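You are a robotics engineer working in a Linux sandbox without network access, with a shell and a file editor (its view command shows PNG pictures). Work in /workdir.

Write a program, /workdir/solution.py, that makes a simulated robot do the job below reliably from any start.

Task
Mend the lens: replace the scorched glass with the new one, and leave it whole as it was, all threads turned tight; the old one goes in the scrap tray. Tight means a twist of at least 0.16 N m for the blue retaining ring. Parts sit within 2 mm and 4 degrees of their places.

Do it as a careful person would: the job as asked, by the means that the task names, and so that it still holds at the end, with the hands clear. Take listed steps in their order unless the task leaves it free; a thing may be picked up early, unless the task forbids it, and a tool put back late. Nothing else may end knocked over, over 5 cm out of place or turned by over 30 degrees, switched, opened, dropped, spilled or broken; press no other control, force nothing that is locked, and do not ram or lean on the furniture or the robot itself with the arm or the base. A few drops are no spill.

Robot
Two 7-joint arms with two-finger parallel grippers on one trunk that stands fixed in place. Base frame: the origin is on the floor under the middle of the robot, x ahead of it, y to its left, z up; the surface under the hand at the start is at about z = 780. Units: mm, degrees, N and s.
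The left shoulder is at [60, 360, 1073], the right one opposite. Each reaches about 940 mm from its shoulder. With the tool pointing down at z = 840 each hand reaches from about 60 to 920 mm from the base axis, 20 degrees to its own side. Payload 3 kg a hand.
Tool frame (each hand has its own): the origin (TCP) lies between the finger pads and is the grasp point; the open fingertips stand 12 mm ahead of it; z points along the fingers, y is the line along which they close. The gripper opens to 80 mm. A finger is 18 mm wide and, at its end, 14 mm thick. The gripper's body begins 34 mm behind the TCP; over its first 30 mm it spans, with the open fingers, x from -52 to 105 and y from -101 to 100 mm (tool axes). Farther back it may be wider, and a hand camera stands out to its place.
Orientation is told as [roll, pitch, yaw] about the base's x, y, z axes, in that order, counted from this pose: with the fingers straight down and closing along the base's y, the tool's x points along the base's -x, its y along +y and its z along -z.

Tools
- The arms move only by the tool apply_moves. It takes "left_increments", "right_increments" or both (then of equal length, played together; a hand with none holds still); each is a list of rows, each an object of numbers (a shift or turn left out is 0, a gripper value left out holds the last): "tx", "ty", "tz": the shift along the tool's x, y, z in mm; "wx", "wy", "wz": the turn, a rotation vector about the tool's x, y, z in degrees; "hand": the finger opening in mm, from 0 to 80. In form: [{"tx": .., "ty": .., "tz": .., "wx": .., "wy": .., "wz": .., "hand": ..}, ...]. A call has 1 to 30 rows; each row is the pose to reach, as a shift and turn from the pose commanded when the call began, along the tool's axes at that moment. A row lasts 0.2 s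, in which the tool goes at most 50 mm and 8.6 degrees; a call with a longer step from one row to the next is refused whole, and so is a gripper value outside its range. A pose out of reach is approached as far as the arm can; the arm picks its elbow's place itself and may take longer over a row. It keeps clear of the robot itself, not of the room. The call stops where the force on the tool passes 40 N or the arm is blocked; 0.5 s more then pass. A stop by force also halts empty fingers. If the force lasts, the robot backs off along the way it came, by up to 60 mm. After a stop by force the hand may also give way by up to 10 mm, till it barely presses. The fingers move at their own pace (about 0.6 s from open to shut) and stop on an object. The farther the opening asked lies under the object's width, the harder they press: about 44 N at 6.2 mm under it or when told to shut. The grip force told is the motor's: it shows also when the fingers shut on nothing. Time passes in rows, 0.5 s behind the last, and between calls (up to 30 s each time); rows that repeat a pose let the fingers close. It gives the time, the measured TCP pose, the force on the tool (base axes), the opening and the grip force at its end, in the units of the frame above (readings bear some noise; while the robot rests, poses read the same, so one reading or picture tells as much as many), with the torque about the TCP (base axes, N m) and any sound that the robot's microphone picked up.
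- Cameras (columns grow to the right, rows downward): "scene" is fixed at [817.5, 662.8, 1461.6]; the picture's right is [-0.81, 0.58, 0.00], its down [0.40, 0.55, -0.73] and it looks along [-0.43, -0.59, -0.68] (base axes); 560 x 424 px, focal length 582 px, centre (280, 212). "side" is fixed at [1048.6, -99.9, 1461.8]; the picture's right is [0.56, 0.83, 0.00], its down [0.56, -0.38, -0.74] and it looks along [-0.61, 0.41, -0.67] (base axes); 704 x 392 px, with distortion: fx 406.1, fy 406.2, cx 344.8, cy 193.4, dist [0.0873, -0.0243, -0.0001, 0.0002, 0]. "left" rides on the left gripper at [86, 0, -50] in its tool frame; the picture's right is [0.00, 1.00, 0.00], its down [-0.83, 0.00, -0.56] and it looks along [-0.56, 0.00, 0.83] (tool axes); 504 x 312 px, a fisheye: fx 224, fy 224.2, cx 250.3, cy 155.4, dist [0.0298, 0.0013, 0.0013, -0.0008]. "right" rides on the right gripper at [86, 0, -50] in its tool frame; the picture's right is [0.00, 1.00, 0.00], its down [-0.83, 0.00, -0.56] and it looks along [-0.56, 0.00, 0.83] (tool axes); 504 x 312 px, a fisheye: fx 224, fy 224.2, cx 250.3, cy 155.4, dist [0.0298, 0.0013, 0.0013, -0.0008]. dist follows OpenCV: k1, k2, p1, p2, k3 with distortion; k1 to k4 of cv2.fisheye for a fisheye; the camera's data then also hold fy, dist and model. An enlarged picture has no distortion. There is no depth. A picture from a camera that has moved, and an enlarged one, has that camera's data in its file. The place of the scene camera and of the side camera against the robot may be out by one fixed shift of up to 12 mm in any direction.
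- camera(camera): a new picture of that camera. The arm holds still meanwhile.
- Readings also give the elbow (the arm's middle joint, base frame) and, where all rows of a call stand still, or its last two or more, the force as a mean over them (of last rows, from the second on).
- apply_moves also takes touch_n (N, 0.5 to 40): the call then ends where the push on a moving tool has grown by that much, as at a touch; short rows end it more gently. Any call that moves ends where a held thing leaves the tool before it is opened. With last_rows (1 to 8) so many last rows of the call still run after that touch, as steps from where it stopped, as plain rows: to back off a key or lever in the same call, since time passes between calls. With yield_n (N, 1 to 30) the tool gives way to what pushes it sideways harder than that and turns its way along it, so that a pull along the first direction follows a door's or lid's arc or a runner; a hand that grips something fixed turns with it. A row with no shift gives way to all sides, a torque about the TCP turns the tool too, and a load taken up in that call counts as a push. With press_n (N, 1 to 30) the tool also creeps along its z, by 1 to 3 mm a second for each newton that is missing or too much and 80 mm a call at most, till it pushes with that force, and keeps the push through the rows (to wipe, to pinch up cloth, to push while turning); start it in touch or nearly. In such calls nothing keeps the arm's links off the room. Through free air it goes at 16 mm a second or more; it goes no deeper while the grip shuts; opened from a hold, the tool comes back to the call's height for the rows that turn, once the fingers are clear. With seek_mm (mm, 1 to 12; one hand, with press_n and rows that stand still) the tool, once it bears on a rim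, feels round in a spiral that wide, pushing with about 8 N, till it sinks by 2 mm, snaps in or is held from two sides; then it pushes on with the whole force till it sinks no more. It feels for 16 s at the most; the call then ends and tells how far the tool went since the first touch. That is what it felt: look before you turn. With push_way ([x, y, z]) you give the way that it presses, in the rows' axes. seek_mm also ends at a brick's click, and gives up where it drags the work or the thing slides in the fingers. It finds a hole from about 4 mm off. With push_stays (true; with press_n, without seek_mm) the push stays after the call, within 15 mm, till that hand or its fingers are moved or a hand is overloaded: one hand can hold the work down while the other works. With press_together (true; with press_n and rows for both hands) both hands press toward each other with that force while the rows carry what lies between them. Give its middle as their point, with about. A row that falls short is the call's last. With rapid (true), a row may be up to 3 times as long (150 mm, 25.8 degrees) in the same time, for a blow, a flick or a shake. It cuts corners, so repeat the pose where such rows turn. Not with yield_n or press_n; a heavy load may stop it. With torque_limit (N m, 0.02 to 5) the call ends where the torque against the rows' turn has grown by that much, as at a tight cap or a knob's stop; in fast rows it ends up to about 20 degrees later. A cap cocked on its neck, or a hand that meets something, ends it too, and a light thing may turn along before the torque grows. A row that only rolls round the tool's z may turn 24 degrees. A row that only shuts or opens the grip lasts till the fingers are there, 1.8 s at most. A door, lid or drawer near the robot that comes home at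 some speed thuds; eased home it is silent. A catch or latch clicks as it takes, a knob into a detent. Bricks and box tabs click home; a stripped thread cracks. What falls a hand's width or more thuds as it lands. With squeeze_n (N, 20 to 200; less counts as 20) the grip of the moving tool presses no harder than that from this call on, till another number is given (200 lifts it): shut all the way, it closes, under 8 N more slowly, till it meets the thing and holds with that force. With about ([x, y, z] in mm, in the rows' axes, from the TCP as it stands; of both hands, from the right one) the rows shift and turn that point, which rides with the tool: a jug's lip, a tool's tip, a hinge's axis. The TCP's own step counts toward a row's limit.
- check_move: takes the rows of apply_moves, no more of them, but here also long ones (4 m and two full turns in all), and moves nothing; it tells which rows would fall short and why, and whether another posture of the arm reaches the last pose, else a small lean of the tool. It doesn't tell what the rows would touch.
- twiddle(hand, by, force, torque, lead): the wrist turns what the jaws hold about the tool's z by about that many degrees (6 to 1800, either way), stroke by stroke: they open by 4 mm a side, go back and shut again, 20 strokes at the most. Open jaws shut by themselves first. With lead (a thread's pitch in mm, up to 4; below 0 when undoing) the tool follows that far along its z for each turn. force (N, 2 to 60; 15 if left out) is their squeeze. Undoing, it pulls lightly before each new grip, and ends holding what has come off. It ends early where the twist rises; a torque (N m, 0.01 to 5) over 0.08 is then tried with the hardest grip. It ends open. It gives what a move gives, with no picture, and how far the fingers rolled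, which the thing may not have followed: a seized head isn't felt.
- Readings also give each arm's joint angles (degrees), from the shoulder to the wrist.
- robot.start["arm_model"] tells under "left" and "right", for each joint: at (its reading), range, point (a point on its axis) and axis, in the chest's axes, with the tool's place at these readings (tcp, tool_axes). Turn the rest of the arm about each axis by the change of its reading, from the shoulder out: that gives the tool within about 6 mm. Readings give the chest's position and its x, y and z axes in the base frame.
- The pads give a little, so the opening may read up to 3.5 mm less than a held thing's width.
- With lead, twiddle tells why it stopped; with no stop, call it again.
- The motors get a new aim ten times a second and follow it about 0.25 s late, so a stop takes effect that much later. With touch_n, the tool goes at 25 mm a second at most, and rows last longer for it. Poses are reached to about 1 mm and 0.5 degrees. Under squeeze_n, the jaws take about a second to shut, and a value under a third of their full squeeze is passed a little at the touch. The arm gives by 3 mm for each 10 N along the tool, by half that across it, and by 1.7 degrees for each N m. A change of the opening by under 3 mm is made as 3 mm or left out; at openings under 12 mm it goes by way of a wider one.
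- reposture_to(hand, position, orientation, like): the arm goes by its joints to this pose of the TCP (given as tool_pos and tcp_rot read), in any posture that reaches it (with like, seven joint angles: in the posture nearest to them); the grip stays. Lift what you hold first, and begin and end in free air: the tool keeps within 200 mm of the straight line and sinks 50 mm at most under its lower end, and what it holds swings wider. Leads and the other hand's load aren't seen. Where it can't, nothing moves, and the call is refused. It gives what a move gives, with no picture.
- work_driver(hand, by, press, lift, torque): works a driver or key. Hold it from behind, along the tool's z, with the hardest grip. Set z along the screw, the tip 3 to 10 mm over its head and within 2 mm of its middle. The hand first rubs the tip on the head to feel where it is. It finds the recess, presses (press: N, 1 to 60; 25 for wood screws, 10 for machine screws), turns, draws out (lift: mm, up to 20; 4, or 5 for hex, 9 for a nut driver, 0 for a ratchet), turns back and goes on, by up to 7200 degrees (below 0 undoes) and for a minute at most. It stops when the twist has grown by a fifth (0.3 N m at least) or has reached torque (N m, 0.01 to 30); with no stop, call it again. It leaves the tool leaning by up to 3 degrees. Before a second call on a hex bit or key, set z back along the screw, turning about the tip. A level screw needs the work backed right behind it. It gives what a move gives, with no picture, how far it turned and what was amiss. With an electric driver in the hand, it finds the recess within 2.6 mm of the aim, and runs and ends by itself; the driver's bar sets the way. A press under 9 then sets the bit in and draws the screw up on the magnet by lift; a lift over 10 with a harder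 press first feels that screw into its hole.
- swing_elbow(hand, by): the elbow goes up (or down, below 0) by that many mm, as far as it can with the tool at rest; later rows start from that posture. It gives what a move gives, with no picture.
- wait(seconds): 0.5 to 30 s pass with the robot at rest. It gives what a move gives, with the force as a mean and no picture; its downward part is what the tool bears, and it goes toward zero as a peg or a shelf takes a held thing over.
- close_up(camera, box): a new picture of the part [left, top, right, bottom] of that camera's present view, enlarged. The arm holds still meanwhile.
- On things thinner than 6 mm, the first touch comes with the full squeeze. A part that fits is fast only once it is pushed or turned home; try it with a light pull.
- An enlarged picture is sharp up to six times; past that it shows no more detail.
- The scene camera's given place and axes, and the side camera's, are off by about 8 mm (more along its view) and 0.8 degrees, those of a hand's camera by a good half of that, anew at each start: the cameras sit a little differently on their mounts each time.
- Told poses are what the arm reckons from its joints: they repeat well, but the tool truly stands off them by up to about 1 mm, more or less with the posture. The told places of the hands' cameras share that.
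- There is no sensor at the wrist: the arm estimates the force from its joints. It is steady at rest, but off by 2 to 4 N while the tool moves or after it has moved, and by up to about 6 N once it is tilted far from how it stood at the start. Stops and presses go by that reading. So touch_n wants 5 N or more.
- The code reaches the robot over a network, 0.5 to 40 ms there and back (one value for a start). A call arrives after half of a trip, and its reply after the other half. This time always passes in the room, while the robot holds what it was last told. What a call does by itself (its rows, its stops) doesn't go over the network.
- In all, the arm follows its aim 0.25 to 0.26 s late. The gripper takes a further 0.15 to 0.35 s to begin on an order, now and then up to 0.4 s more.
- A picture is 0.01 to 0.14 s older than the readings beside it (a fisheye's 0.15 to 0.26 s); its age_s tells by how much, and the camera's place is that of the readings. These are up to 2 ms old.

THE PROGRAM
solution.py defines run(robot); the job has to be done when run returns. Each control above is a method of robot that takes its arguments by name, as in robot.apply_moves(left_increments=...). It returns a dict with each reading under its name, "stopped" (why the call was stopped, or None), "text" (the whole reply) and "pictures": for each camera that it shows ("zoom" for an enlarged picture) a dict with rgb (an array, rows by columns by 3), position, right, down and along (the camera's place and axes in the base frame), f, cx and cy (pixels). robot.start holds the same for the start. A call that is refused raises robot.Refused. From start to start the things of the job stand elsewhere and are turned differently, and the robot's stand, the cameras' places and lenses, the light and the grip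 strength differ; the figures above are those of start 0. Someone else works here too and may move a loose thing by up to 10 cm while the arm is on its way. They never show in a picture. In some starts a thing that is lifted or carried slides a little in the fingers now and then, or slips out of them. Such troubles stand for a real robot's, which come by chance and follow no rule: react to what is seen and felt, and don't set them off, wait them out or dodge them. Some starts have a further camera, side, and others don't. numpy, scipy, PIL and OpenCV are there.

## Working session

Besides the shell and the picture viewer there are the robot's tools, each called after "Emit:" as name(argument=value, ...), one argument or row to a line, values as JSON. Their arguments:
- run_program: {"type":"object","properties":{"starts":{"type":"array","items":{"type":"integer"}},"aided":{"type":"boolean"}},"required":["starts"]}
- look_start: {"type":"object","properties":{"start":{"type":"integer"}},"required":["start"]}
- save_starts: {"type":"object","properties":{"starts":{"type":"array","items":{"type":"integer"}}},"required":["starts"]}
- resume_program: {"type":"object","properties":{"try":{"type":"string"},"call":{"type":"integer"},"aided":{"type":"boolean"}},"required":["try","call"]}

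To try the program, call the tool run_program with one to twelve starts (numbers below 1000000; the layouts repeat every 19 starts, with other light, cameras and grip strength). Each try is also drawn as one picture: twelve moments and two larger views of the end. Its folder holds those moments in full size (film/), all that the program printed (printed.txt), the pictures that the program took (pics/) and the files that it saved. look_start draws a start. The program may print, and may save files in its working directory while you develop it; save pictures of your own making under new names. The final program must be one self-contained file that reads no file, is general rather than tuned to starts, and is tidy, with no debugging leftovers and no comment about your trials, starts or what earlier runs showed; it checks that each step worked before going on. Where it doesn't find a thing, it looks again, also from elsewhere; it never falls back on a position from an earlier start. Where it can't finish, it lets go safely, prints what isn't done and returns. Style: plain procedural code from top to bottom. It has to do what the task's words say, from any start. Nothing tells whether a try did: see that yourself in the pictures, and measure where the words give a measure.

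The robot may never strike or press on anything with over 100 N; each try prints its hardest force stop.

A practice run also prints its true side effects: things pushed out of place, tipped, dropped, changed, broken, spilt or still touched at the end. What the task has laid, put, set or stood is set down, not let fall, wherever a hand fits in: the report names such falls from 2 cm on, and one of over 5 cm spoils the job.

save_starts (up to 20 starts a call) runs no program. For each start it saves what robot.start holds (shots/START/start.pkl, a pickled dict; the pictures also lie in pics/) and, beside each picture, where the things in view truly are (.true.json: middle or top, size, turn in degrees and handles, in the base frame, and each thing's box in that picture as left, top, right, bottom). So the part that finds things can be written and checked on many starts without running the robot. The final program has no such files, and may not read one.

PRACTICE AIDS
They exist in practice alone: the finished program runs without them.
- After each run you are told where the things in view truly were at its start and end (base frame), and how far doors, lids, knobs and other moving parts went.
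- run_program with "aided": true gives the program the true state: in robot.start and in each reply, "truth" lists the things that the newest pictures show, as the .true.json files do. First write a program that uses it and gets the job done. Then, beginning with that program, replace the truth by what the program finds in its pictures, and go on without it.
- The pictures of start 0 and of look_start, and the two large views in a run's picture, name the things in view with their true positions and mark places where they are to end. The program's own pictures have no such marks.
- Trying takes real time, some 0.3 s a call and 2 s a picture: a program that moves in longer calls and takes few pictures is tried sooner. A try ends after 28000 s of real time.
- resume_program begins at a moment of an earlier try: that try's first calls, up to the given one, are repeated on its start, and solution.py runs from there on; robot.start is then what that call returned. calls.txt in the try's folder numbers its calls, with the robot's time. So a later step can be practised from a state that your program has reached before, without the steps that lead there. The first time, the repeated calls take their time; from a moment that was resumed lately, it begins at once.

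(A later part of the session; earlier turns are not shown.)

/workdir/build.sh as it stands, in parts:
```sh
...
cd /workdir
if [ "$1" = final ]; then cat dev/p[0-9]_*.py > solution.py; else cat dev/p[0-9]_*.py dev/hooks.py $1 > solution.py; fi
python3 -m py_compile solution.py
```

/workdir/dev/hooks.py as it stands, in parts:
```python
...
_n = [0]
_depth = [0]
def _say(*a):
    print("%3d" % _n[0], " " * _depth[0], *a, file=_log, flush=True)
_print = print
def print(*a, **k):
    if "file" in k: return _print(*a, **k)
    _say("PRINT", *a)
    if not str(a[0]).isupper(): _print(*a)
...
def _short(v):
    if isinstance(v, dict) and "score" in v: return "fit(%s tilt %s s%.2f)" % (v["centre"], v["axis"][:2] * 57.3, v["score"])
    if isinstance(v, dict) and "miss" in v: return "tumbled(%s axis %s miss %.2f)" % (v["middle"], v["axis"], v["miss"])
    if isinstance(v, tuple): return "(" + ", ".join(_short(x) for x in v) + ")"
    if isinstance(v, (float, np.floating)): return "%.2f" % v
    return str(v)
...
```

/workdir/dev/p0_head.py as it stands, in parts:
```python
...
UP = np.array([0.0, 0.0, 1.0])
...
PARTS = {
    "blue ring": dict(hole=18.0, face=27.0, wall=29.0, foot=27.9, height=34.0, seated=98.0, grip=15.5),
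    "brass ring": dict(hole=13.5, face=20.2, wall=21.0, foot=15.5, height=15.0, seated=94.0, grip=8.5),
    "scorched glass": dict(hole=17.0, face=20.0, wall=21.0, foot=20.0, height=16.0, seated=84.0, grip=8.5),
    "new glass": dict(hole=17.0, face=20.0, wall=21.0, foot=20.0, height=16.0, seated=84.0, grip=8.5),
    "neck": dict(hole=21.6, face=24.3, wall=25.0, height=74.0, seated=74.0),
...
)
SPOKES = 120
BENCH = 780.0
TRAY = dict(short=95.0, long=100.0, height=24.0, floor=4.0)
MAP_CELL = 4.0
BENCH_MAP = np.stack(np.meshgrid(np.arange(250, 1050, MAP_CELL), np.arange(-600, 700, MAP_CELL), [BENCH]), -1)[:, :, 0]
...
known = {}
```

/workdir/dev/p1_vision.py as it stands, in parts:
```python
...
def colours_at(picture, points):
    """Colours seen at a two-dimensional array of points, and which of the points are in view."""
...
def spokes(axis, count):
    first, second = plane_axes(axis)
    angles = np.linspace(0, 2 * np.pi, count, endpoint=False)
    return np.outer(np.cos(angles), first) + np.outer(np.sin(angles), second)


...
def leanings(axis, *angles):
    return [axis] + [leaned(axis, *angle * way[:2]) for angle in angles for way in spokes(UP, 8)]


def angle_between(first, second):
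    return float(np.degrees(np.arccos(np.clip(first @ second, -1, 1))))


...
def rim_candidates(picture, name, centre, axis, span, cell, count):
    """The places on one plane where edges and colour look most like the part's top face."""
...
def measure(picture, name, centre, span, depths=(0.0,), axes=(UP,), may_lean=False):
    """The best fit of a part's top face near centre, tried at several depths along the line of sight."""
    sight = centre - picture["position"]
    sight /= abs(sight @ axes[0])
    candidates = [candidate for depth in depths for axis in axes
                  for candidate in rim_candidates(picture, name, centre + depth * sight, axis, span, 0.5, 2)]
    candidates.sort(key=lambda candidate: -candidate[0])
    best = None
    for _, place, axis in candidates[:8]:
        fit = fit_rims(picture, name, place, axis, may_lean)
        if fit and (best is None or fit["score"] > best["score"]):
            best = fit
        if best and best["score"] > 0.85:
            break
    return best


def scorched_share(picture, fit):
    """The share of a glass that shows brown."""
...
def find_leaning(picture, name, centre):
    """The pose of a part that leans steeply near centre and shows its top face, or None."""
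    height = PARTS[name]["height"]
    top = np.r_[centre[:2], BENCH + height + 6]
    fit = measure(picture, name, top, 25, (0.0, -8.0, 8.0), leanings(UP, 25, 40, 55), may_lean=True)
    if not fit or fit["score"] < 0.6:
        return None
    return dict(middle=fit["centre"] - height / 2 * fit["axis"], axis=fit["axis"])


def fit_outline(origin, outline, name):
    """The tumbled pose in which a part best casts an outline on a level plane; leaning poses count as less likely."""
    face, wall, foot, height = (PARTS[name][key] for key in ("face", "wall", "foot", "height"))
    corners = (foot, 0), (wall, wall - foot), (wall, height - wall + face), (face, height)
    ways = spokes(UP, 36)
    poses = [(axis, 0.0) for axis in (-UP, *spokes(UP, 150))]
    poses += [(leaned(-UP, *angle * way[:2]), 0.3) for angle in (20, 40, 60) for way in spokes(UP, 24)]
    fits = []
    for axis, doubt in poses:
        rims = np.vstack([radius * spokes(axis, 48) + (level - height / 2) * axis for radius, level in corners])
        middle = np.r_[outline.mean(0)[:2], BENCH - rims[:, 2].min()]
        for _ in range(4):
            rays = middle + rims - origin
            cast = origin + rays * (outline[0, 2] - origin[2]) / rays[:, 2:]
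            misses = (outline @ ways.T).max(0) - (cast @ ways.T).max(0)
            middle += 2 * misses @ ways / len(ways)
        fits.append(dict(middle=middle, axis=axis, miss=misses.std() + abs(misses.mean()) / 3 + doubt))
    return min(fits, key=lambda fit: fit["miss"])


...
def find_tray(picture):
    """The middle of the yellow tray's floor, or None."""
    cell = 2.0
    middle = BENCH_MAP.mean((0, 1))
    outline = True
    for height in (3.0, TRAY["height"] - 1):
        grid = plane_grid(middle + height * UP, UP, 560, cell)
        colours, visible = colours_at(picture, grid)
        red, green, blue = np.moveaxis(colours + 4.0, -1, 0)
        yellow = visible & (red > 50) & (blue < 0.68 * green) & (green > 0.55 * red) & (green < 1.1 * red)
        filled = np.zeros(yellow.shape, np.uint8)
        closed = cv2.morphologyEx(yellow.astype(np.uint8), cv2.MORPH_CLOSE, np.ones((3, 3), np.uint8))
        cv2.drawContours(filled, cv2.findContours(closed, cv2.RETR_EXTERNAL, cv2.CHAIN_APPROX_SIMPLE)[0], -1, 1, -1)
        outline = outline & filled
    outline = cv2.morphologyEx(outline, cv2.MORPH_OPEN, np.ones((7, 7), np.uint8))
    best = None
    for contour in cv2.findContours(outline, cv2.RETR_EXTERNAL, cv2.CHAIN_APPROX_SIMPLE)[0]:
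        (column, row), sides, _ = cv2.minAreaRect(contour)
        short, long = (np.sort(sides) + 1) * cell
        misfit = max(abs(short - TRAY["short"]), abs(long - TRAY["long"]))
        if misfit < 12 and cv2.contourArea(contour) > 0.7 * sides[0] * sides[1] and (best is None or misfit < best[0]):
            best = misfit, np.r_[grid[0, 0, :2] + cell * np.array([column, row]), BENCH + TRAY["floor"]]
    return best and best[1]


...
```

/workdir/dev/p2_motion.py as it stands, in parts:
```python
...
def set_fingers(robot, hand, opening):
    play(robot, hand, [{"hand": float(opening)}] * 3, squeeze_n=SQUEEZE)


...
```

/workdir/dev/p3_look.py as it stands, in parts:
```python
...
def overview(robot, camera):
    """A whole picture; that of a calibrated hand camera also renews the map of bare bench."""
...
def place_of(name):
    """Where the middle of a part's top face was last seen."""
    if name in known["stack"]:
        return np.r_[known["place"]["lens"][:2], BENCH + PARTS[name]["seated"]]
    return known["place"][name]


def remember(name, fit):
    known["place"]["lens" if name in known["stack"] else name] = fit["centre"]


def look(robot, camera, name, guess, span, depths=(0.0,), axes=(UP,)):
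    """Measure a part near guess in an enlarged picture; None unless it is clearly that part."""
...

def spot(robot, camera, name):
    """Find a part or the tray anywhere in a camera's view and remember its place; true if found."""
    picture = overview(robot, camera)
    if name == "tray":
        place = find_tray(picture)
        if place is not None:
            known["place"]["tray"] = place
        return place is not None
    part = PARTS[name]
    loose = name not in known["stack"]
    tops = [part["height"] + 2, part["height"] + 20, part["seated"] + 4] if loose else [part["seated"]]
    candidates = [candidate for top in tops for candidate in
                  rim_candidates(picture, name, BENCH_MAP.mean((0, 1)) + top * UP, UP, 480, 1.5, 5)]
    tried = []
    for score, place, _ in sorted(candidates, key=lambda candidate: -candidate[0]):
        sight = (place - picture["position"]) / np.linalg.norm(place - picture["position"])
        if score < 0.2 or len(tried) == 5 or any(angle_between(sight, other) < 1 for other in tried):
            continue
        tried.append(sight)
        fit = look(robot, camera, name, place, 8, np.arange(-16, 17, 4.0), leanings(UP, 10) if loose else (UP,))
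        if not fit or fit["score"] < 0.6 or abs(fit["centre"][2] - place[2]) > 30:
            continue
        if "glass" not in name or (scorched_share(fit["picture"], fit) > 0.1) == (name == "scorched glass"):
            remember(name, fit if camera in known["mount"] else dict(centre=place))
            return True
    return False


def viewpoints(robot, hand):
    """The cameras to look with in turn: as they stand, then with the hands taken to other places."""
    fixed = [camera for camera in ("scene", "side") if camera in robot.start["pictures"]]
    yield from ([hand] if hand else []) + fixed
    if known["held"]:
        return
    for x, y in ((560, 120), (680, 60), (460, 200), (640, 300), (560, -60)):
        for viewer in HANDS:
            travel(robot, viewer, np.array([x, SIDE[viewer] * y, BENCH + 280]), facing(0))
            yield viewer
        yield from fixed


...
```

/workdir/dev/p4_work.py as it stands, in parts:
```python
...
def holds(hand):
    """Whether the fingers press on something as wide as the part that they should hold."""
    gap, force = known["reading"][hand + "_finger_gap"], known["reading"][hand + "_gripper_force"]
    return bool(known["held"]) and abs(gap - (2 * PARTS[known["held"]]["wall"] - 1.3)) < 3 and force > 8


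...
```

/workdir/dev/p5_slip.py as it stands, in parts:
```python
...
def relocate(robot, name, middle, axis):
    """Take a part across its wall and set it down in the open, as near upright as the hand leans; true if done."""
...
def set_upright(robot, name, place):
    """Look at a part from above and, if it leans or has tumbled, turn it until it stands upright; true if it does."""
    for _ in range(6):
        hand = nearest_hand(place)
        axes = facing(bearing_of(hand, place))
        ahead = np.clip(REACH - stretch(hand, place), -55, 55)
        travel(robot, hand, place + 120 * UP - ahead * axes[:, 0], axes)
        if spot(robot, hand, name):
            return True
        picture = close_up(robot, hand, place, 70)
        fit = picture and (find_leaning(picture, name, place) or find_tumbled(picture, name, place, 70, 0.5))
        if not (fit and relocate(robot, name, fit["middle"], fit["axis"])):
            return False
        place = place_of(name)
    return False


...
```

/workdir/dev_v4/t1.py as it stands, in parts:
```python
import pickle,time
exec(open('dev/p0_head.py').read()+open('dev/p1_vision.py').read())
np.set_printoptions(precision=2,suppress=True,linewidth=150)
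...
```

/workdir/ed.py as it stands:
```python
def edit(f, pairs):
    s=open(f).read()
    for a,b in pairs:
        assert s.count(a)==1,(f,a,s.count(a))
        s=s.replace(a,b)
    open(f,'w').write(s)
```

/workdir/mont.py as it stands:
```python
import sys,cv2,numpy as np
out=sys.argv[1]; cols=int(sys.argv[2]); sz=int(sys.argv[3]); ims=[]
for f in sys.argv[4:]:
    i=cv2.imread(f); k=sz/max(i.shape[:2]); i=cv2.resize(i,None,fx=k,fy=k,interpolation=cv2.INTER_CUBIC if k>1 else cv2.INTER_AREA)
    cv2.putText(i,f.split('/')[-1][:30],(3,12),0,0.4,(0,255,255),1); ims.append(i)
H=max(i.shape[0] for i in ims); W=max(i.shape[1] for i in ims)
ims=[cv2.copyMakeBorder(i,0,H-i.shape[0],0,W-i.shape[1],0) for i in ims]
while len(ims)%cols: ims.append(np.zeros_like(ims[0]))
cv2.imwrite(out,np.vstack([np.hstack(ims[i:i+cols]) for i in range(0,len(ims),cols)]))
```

View /tmp/m1.png

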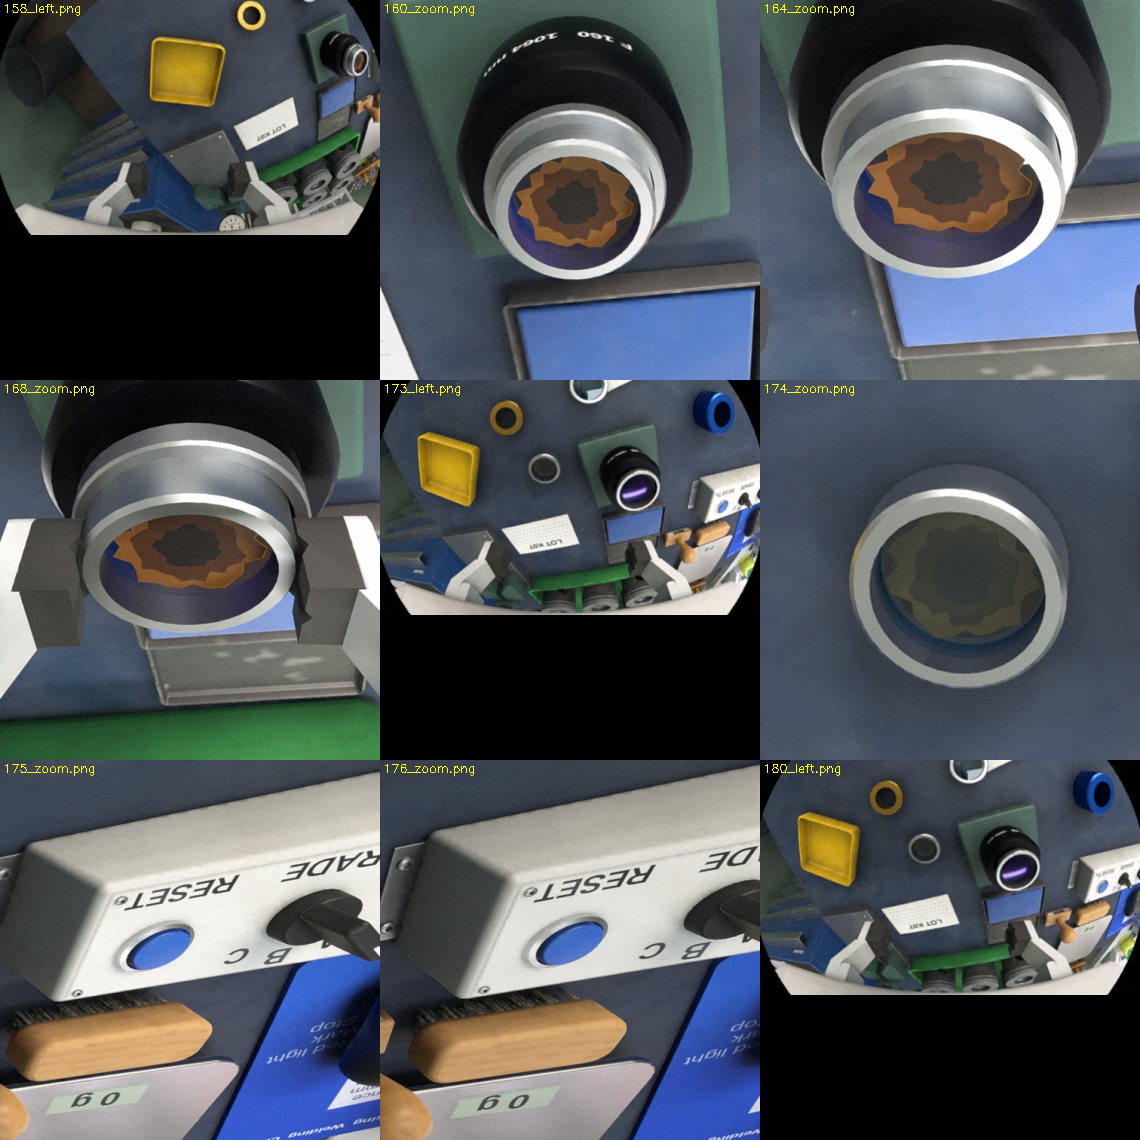

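```bash
cd /workdir; cat runs/033_start209/pics/174_zoom.json | head -c 600; echo; cat > dev/t13.py <<'EOF'
import sys, pickle, glob, time, json, os
from multiprocessing import Pool
src="".join(open(f).read() for f in sorted(glob.glob("/workdir/dev/p[0-3]_*.py")))
exec(src)
cv2.setNumThreads(1)
def one(f):
    a,k=pickle.load(open(f,"rb"))
    if "glass" not in a[1]: return None
    fit=measure(*a,**k)
    if not fit or fit["score"]<0.6: return None
    fit.pop("rays")
    return f,a[1],fit
def load(f):
    j=json.load(open(f[:-4]+".json"))
    p={k:(np.array(v) if isinstance(v,list) else v) for k,v in j.items()}
    p["rgb"]=cv2.imread(f)[...,::-1].copy()
    return p
def two(f):
    p=load(f)
    c=p["position"]+p["along"]*(797-p["position"][2])/p["along"][2]
    u=p["along"]+p["right"]*(p["rgb"].shape[1]/2-p["cx"])/p["f"]+p["down"]*(p["rgb"].shape[0]/2-p["cy"])/p["f"]
    c=p["position"]+u*(797-p["position"][2])/u[2]
    fit=measure(p,"new glass",c,12,np.arange(-16,17,4.0),leanings(UP,10),True)
    if not fit or fit["score"]<0.6: return None
    fit.pop("rays")
    return f,"?",fit
if __name__=="__main__":
    with Pool(8) as P:
        A=P.map(one,sorted(glob.glob("runs/018_*/m_*.pkl")+glob.glob("runs/020_*/m_*.pkl")+glob.glob("runs/032_*/m_*.pkl")),8)
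        B=P.map(two,[f for f in sorted(glob.glob("runs/033_start209/pics/*_zoom.png")) if int(os.path.basename(f)[:3])>170],4)
    A=[a for a in A if a];B=[b for b in B if b]
    pickle.dump((A,B),open("/tmp/glassfits.pkl","wb"));print(len(A),len(B))
EOF
nproc; time python3 dev/t13.py
```

```text
{"position": [596.5, 242.6, 986.1], "right": [0.2386, 0.9711, 0.0019], "down": [0.8031, -0.1983, 0.5618], "along": [0.546, -0.1325, -0.8272], "f": 1465.1, "cx": 477.6, "cy": 525.9, "age_s": 0.218}
2
314 64
real	2m55.471s
user	5m35.948s
sys	0m9.281s
```

```bash
cd /workdir; cat > dev/t14.py <<'EOF'
exec(open("dev/t13.py").read().split("if __name__")[0])
A,B=pickle.load(open("/tmp/glassfits.pkl","rb"))
def feat(picture,fit):
    pane=fit["centre"]-7.0*fit["axis"]+np.array([0.5,1.5,2.5,3.5,10,11,12,13.])[:,None,None]*spokes(fit["axis"],SPOKES)
    colours,_=colours_at(picture,pane)
    red,green,blue=np.moveaxis(np.log(colours+4),-1,0)
    warmth=red-blue
    d=warmth[4:].mean(0)-np.median(warmth[:4])
    return np.percentile(d,[25,50,75]), np.median(green[4:].mean(0)-np.median(green[:4]))
rows=[]
for f,n,fit in A+B:
    p=pickle.load(open(f,"rb"))[0][0] if f.endswith("pkl") else load(f)
    q,g=feat(p,fit)
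    rows.append((f,n,scorched_share(p,fit),q,g,np.linalg.norm(fit["centre"]-p["position"]),fit["centre"]))
np.set_printoptions(precision=2,suppress=True,linewidth=200)
R=[r for r in rows if r[1]!="?"]
for lab,sel in (("scorched",[r for r in R if r[2]>0.1]),("clean",[r for r in R if r[2]<=0.1])):
    Q=np.array([r[3] for r in sel]); print(lab,len(sel),"q25",np.percentile(Q[:,0],[0,5,50,95,100]),"q50",np.percentile(Q[:,1],[0,5,50,95,100]),"q75",np.percentile(Q[:,2],[0,5,50,95,100]))
print("clean worst"); 
for r in sorted([r for r in R if r[2]<=0.1],key=lambda r:-r[3][1])[:8]: print(r[0][5:],r[1],round(r[2],2),r[3],round(r[4],2),round(r[5]))
print("scorched worst")
for r in sorted([r for r in R if r[2]>0.1],key=lambda r:r[3][1])[:6]: print(r[0][5:],r[1],round(r[2],2),r[3],round(r[4],2),round(r[5]))
print("209")
for r in rows:
    if r[1]=="?" and np.hypot(r[6][0]-587,r[6][1]-269)>25 and r[6][2]<830: print(r[0][-12:-9],round(r[2],2),r[3],round(float(r[4]),2),round(r[5]),r[6].round(),end=" | ")
print()
for r in rows:
    if r[1]=="?" and np.hypot(r[6][0]-587,r[6][1]-269)<=25: print(r[0][-12:-9],r[3][1].round(2),end=" | ")
EOF
python3 dev/t14.py
```

```text
scorched 111 q25 [-0.15 -0.09  0.25  0.63  0.67] q50 [0.32 0.36 0.57 0.71 0.8 ] q75 [0.38 0.43 0.64 0.77 0.86]
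clean 203 q25 [-0.83 -0.43 -0.06  0.15  0.98] q50 [-0.37 -0.12  0.    0.27  1.08] q75 [-0.11 -0.03  0.05  0.4   1.13]
clean worst
032_start41/m_597.pkl new glass 0.0 [0.98 1.08 1.13] 0.29 102
018_start29/m_150.pkl new glass 0.0 [0.28 0.58 0.64] 0.74 155
020_start56/m_158.pkl new glass 0.0 [0.04 0.48 0.53] 0.75 168
020_start42/m_152.pkl new glass 0.0 [0.08 0.38 0.46] 0.34 162
020_start47/m_168.pkl new glass 0.0 [0.24 0.37 0.44] 0.29 101
018_start21/m_201.pkl new glass 0.0 [0.29 0.34 0.42] 0.22 135
032_start41/m_480.pkl new glass 0.0 [0.26 0.32 0.4 ] 0.33 101
018_start35/m_171.pkl new glass 0.0 [0.16 0.32 0.45] 0.19 101
scorched worst
020_start101/m_140.pkl scorched glass 0.6 [-0.07  0.32  0.38] 0.46 111
018_start19/m_137.pkl scorched glass 0.62 [-0.07  0.34  0.45] 0.34 95
018_start33/m_142.pkl scorched glass 0.59 [-0.04  0.34  0.41] 0.35 109
018_start32/m_139.pkl scorched glass 0.66 [0.01 0.34 0.4 ] 0.4 92
018_start35/m_137.pkl scorched glass 0.62 [-0.06  0.35  0.43] 0.64 101
018_start33/m_139.pkl scorched glass 0.6 [-0.04  0.36  0.43] 0.41 109
209
174 0.0 [0.16 0.2  0.24] 0.13 219 [678. 191. 789.] | 182 0.0 [0.32 0.37 0.41] 0.38 853 [679. 193. 793.] | 195 0.0 [0.14 0.17 0.21] 0.12 387 [679. 191. 789.] | 205 0.0 [0.05 0.08 0.11] -0.33 187 [677. 190. 789.] | 210 0.0 [0.05 0.08 0.12] -0.31 187 [677. 190. 789.] | 260 0.0 [-0.05  0.12  0.13] 0.09 492 [674. 198. 792.] | 267 0.0 [0.12 0.15 0.17] 0.18 853 [680. 193. 794.] | 275 0.0 [0.16 0.22 0.27] 0.18 1246 [666. 196. 806.] | 281 0.0 [0.17 0.2  0.24] 0.11 360 [679. 191. 788.] | 291 0.0 [0.11 0.13 0.2 ] 0.13 417 [674. 198. 792.] | 301 0.0 [0.06 0.09 0.13] -0.32 186 [677. 190. 788.] | 306 0.0 [0.07 0.09 0.13] -0.29 187 [677. 190. 788.] | 331 0.0 [0.1  0.11 0.17] -0.27 181 [554. 413. 789.] | 336 0.0 [0.1  0.12 0.17] -0.25 181 [554.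 413. 788.] | 358 0.0 [0.   0.06 0.09] -0.41 181 [694. 529. 789.] | 359 0.0 [-0.03  0.45  1.47] 0.07 245 [820. 457. 791.] | 360 0.0 [-0.03  0.48  1.46] 0.09 242 [817. 458. 793.] | 361 0.0 [-0.01  0.53  1.46] 0.09 240 [816. 458. 795.] | 363 0.0 [0.13 0.16 0.21] -0.16 181 [694. 529. 789.] | 391 0.0 [0.13 0.15 0.18] -0.13 182 [544. 103. 789.] | 396 0.0 [0.1  0.14 0.16] -0.16 182 [544. 103. 789.] | 418 0.0 [0.1  0.13 0.17] -0.22 181 [709. 138. 789.] | 423 0.0 [0.11 0.14 0.18] -0.15 181 [709. 137. 789.] | 443 0.0 [0.06 0.09 0.15] -0.32 182 [716. 140. 789.] | 448 0.0 [0.06 0.09 0.14] -0.31 182 [715. 140. 789.] | 473 0.0 [0.12 0.17 0.22] 0.12 925 [565. 495. 795.] | 487 0.0 [0.07 0.1  0.18] 0.15 477 [565. 493. 787.] | 503 0.0 [0.12 0.16 0.22] 0.09 925 [565. 495. 795.] | 508 0.0 [0.22 0.24 0.26] 0.14 1129 [554. 497. 804.] | 516 0.0 [0.2  0.26 0.3 ] 0.2 377 [565. 493. 786.] | 525 0.0 [0.06 0.09 0.17] -0.4 187 [565. 494. 789.] | 530 0.0 [0.06 0.09 0.17] -0.39 187 [565. 494. 788.] | 552 0.0 [0.11 0.15 0.18] -0.08 181 [705. 130. 789.] | 557 0.0 [0.11 0.14 0.17] -0.1 181 [705. 130. 789.] | 577 0.0 [0.21 0.25 0.27] 0.26 180 [700. 128. 789.] | 582 0.0 [0.21 0.25 0.27] 0.3 180 [700. 128. 789.] | 603 0.0 [0.11 0.16 0.22] -0.04 181 [562. 394. 789.] | 608 0.0 [0.12 0.16 0.22] -0.09 181 [562. 394. 788.] | 651 0.0 [0.19 0.23 0.28] 0.46 180 [551. 470. 789.] | 656 0.0 [0.15 0.19 0.24] 0.39 180 [551. 470. 788.] | 685 0.0 [0.09 0.14 0.2 ] 0.08 920 [538. 387. 794.] | 691 0.0 [0.19 0.21 0.23] 0.12 1173 [526. 389. 804.] | 715 0.0 [0.1  0.15 0.21] 0.08 920 [538. 387. 794.] | 721 0.0 [0.19 0.21 0.24] 0.13 1173 [526. 389. 804.] | 
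189 0.07 | 196 0.06 | 269 -0.15 | 273 0.08 | 282 0.01 | 332 -0.04 | 475 0.0 | 480 0.08 | 486 0.06 | 504 -0.0 | 509 0.08 | 517 -0.1 | 606 0.07 | 628 0.08 | 687 -0.0 | 692 0.08 | 699 0.06 | 708 0.03 | 716 -0.01 | 722 0.03 | 
```

```bash
cd /workdir; python3 - <<'EOF'
import pickle, numpy as np
A,B=pickle.load(open("/tmp/glassfits.pkl","rb"))
print([(f[-12:-9],round(x["score"],2)) for f,n,x in B if x["score"]<0.85])
print([(f[5:],round(x["score"],2), x["centre"].round()) for f,n,x in A if x["score"]<0.78])
print([(f[-12:-9],x["centre"].round(),x["axis"].round(2)) for f,n,x in B if f[-12:-9] in ("359","360","361")])
EOF
grep -h -B2 'spot \(scene\|side\|left\|right\) new glass True' runs/018*/log.txt runs/020*/log.txt | grep measure | grep -o 's0\.[0-9]*\|s1\.00' | sort | tr '\n' ' '; cd runs/033_start209/pics;  python3 ../../../mont.py /tmp/m1.png 4 260 359_zoom.png 205_zoom.png 182_zoom.png 577_zoom.png
```

```text
[('358', 0.81), ('359', 0.63), ('360', 0.67), ('361', 0.65), ('363', 0.82)]
[('018_start34/m_153.pkl', 0.64, array([512., 320., 796.])), ('032_start41/m_555.pkl', 0.74, array([704.,  39., 804.]))]
[('359', array([820., 457., 791.]), array([-0.  ,  0.01,  1.  ])), ('360', array([817., 458., 793.]), array([-0.01,  0.01,  1.  ])), ('361', array([816., 458., 795.]), array([-0.  ,  0.01,  1.  ]))]
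s0.85 s0.87 s0.88 s0.91 s0.91 s0.92 s0.93 s0.93 s0.93 s0.94 s0.94 s0.95 s0.96 s0.96 s0.96 s0.96 s0.96 s0.97 s0.97 s0.97 s0.97 s0.97 s0.98 s0.98 s0.98 s0.98 s0.98 
```

View /tmp/m1.png

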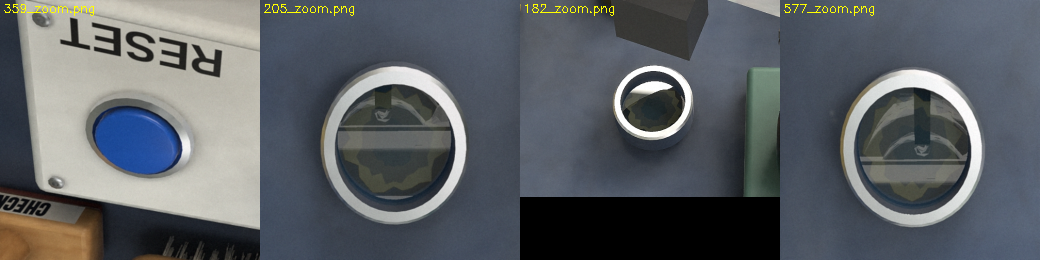

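```bash
cd /workdir; cat > /tmp/ed4.py <<'EOF'
from ed import edit
s=open("dev/p3_look.py").read()
a=s.index("def spot(robot, camera, name):"); b=s.index("def viewpoints(")
new='''def matches(robot, camera, name):
    """The good fits of a part's top face anywhere in a camera's view, the likeliest first."""
    picture, part = overview(robot, camera), PARTS[name]
    loose = name not in known["stack"]
    tops = [part["height"] + 2, part["height"] + 20, part["seated"] + 4] if loose else [part["seated"]]
    candidates = [candidate for top in tops for candidate in
                  rim_candidates(picture, name, BENCH_MAP.mean((0, 1)) + top * UP, UP, 480, 1.5, 5)]
    tried = []
    for score, place, _ in sorted(candidates, key=lambda candidate: -candidate[0]):
        sight = (place - picture["position"]) / np.linalg.norm(place - picture["position"])
        if score < 0.2 or len(tried) == 5 or any(angle_between(sight, other) < 1 for other in tried):
            continue
        tried.append(sight)
        fit = look(robot, camera, name, place, 8, np.arange(-16, 17, 4.0), leanings(UP, 10) if loose else (UP,))
        if fit and fit["score"] > SURE and abs(fit["centre"][2] - place[2]) < 30:
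            scorched = "glass" in name and scorched_share(fit["picture"], fit) > 0.1
            yield dict(fit, scorched=scorched, centre=fit["centre"] if camera in known["mount"] else place)


def which_glass(name, fits):
    """The fit of the named glass among those of any glass, or None.

    The scorch hardly shows from below, so a clear glass is also told by where the other one should stand.
    """
    other, stray = ("new glass", 115) if name == "scorched glass" else ("scorched glass", 30)
    clear = []
    for fit in fits:
        if not fit["scorched"]:
            clear.append((np.linalg.norm((fit["centre"] - place_of(other))[:2]), fit))
        elif name == "scorched glass":
            return fit
    nearest = min((distance for distance, _ in clear), default=0)
    mine = [fit for distance, fit in clear if nearest > stray or distance > nearest + 10]
    return max(mine, key=lambda fit: fit["score"], default=None)


def spot(robot, camera, name):
    """Find a part or the tray anywhere in a camera's view and remember its place; true if found."""
    if name == "tray":
        fit = find_tray(overview(robot, camera))
    elif "glass" in name:
        fit = which_glass(name, matches(robot, camera, name))
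    else:
        fit = next(matches(robot, camera, name), None)
    if fit:
        remember(name, fit)
    return bool(fit)


'''
open("dev/p3_look.py","w").write(s[:a]+new+s[b:])
edit("dev/p1_vision.py", [
('''    """The middle of the yellow tray's floor, or None."""''', '''    """The best fit of the yellow tray, its centre being the middle of the floor, or None."""'''),
('''    best = None
    for contour in cv2.findContours(outline''', '''    fits = []
    for contour in cv2.findContours(outline'''),
('''        misfit = max(abs(short - TRAY["short"]), abs(long - TRAY["long"]))
        if misfit < 12 and cv2.contourArea(contour) > 0.7 * sides[0] * sides[1] and (best is None or misfit < best[0]):
            best = misfit, np.r_[grid[0, 0, :2] + cell * np.array([column, row]), BENCH + TRAY["floor"]]
    return best and best[1]
''', '''        miss = max(abs(short - TRAY["short"]), abs(long - TRAY["long"]))
        if miss < 12 and cv2.contourArea(contour) > 0.7 * sides[0] * sides[1]:
            centre = np.r_[grid[0, 0, :2] + cell * np.array([column, row]), BENCH + TRAY["floor"]]
            fits.append(dict(centre=centre, miss=miss))
    return min(fits, key=lambda fit: fit["miss"], default=None)
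'''),
('''    """The pose of a part that leans steeply near centre and shows its top face, or None."""''',
 '''    """The pose of a part that shows its top face near centre, however steeply it leans, or None."""'''),
('''fit["score"] < 0.6:''', '''fit["score"] < SURE:'''),
])
edit("dev/p0_head.py", [('SPOKES = 120\n', 'SPOKES = 120\nSURE = 0.72\n')])
edit("dev/p5_slip.py", [
('''        if not (fit and relocate(robot, name, fit["middle"], fit["axis"])):
''', '''        if not (fit and fit["axis"][2] < 0.96 and relocate(robot, name, fit["middle"], fit["axis"])):
'''),
])
edit("dev/hooks.py", [('''    if isinstance(v, dict) and "miss" in v:''', '''    if isinstance(v, dict) and "axis" not in v: return str(v["centre"])
    if isinstance(v, dict) and "miss" in v:''')])
EOF
PYTHONPATH=. python3 /tmp/ed4.py
cat > dev/slips.py <<'EOF'


# ======== staged slips ========
import random as _random
_play = play
_slip = dict(left=4, rng=None)
def play(robot, hand, rows, **options):
    if _slip["rng"] is None:
        _slip["rng"] = _random.Random(int(robot.start["pictures"]["scene"]["rgb"].sum()))
    rng, name = _slip["rng"], known["held"]
    last = rows[-1]
    way = np.hypot(last.get("tx", 0), last.get("ty", 0))
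    if name and name not in known["stack"] and not options and way > 50 and _slip["left"] and holds(hand) and _depth[0] < 4 and rng.random() < 0.5:
        _slip["left"] -= 1
        i = rng.randrange(0, max(1, len(rows) - 2))
        rows = [dict(row, hand=2 * PARTS[name]["wall"] + 10) if k >= i else row for k, row in enumerate(rows[:i + 4])]
        _play(robot, hand, rows)
        set_fingers(robot, hand, 0)
        robot.wait(seconds=1)
        word = {"blue ring": "blue ret"}.get(name, name[:5])
        found = [(t["centre"], t.get("tilt")) for c in ("scene", hand) for t in robot.camera(camera=c).get("truth", []) if word in t["name"]]
        _say("STAGED", name, found[:1]); _print("staged", _n[0], name, found[:1])
        return False
    return _play(robot, hand, rows, **options)
EOF
./build.sh dev/slips.py; awk 'length>120{print FILENAME": "FNR": "length}' dev/p*.py
```

```text
(no output)
```

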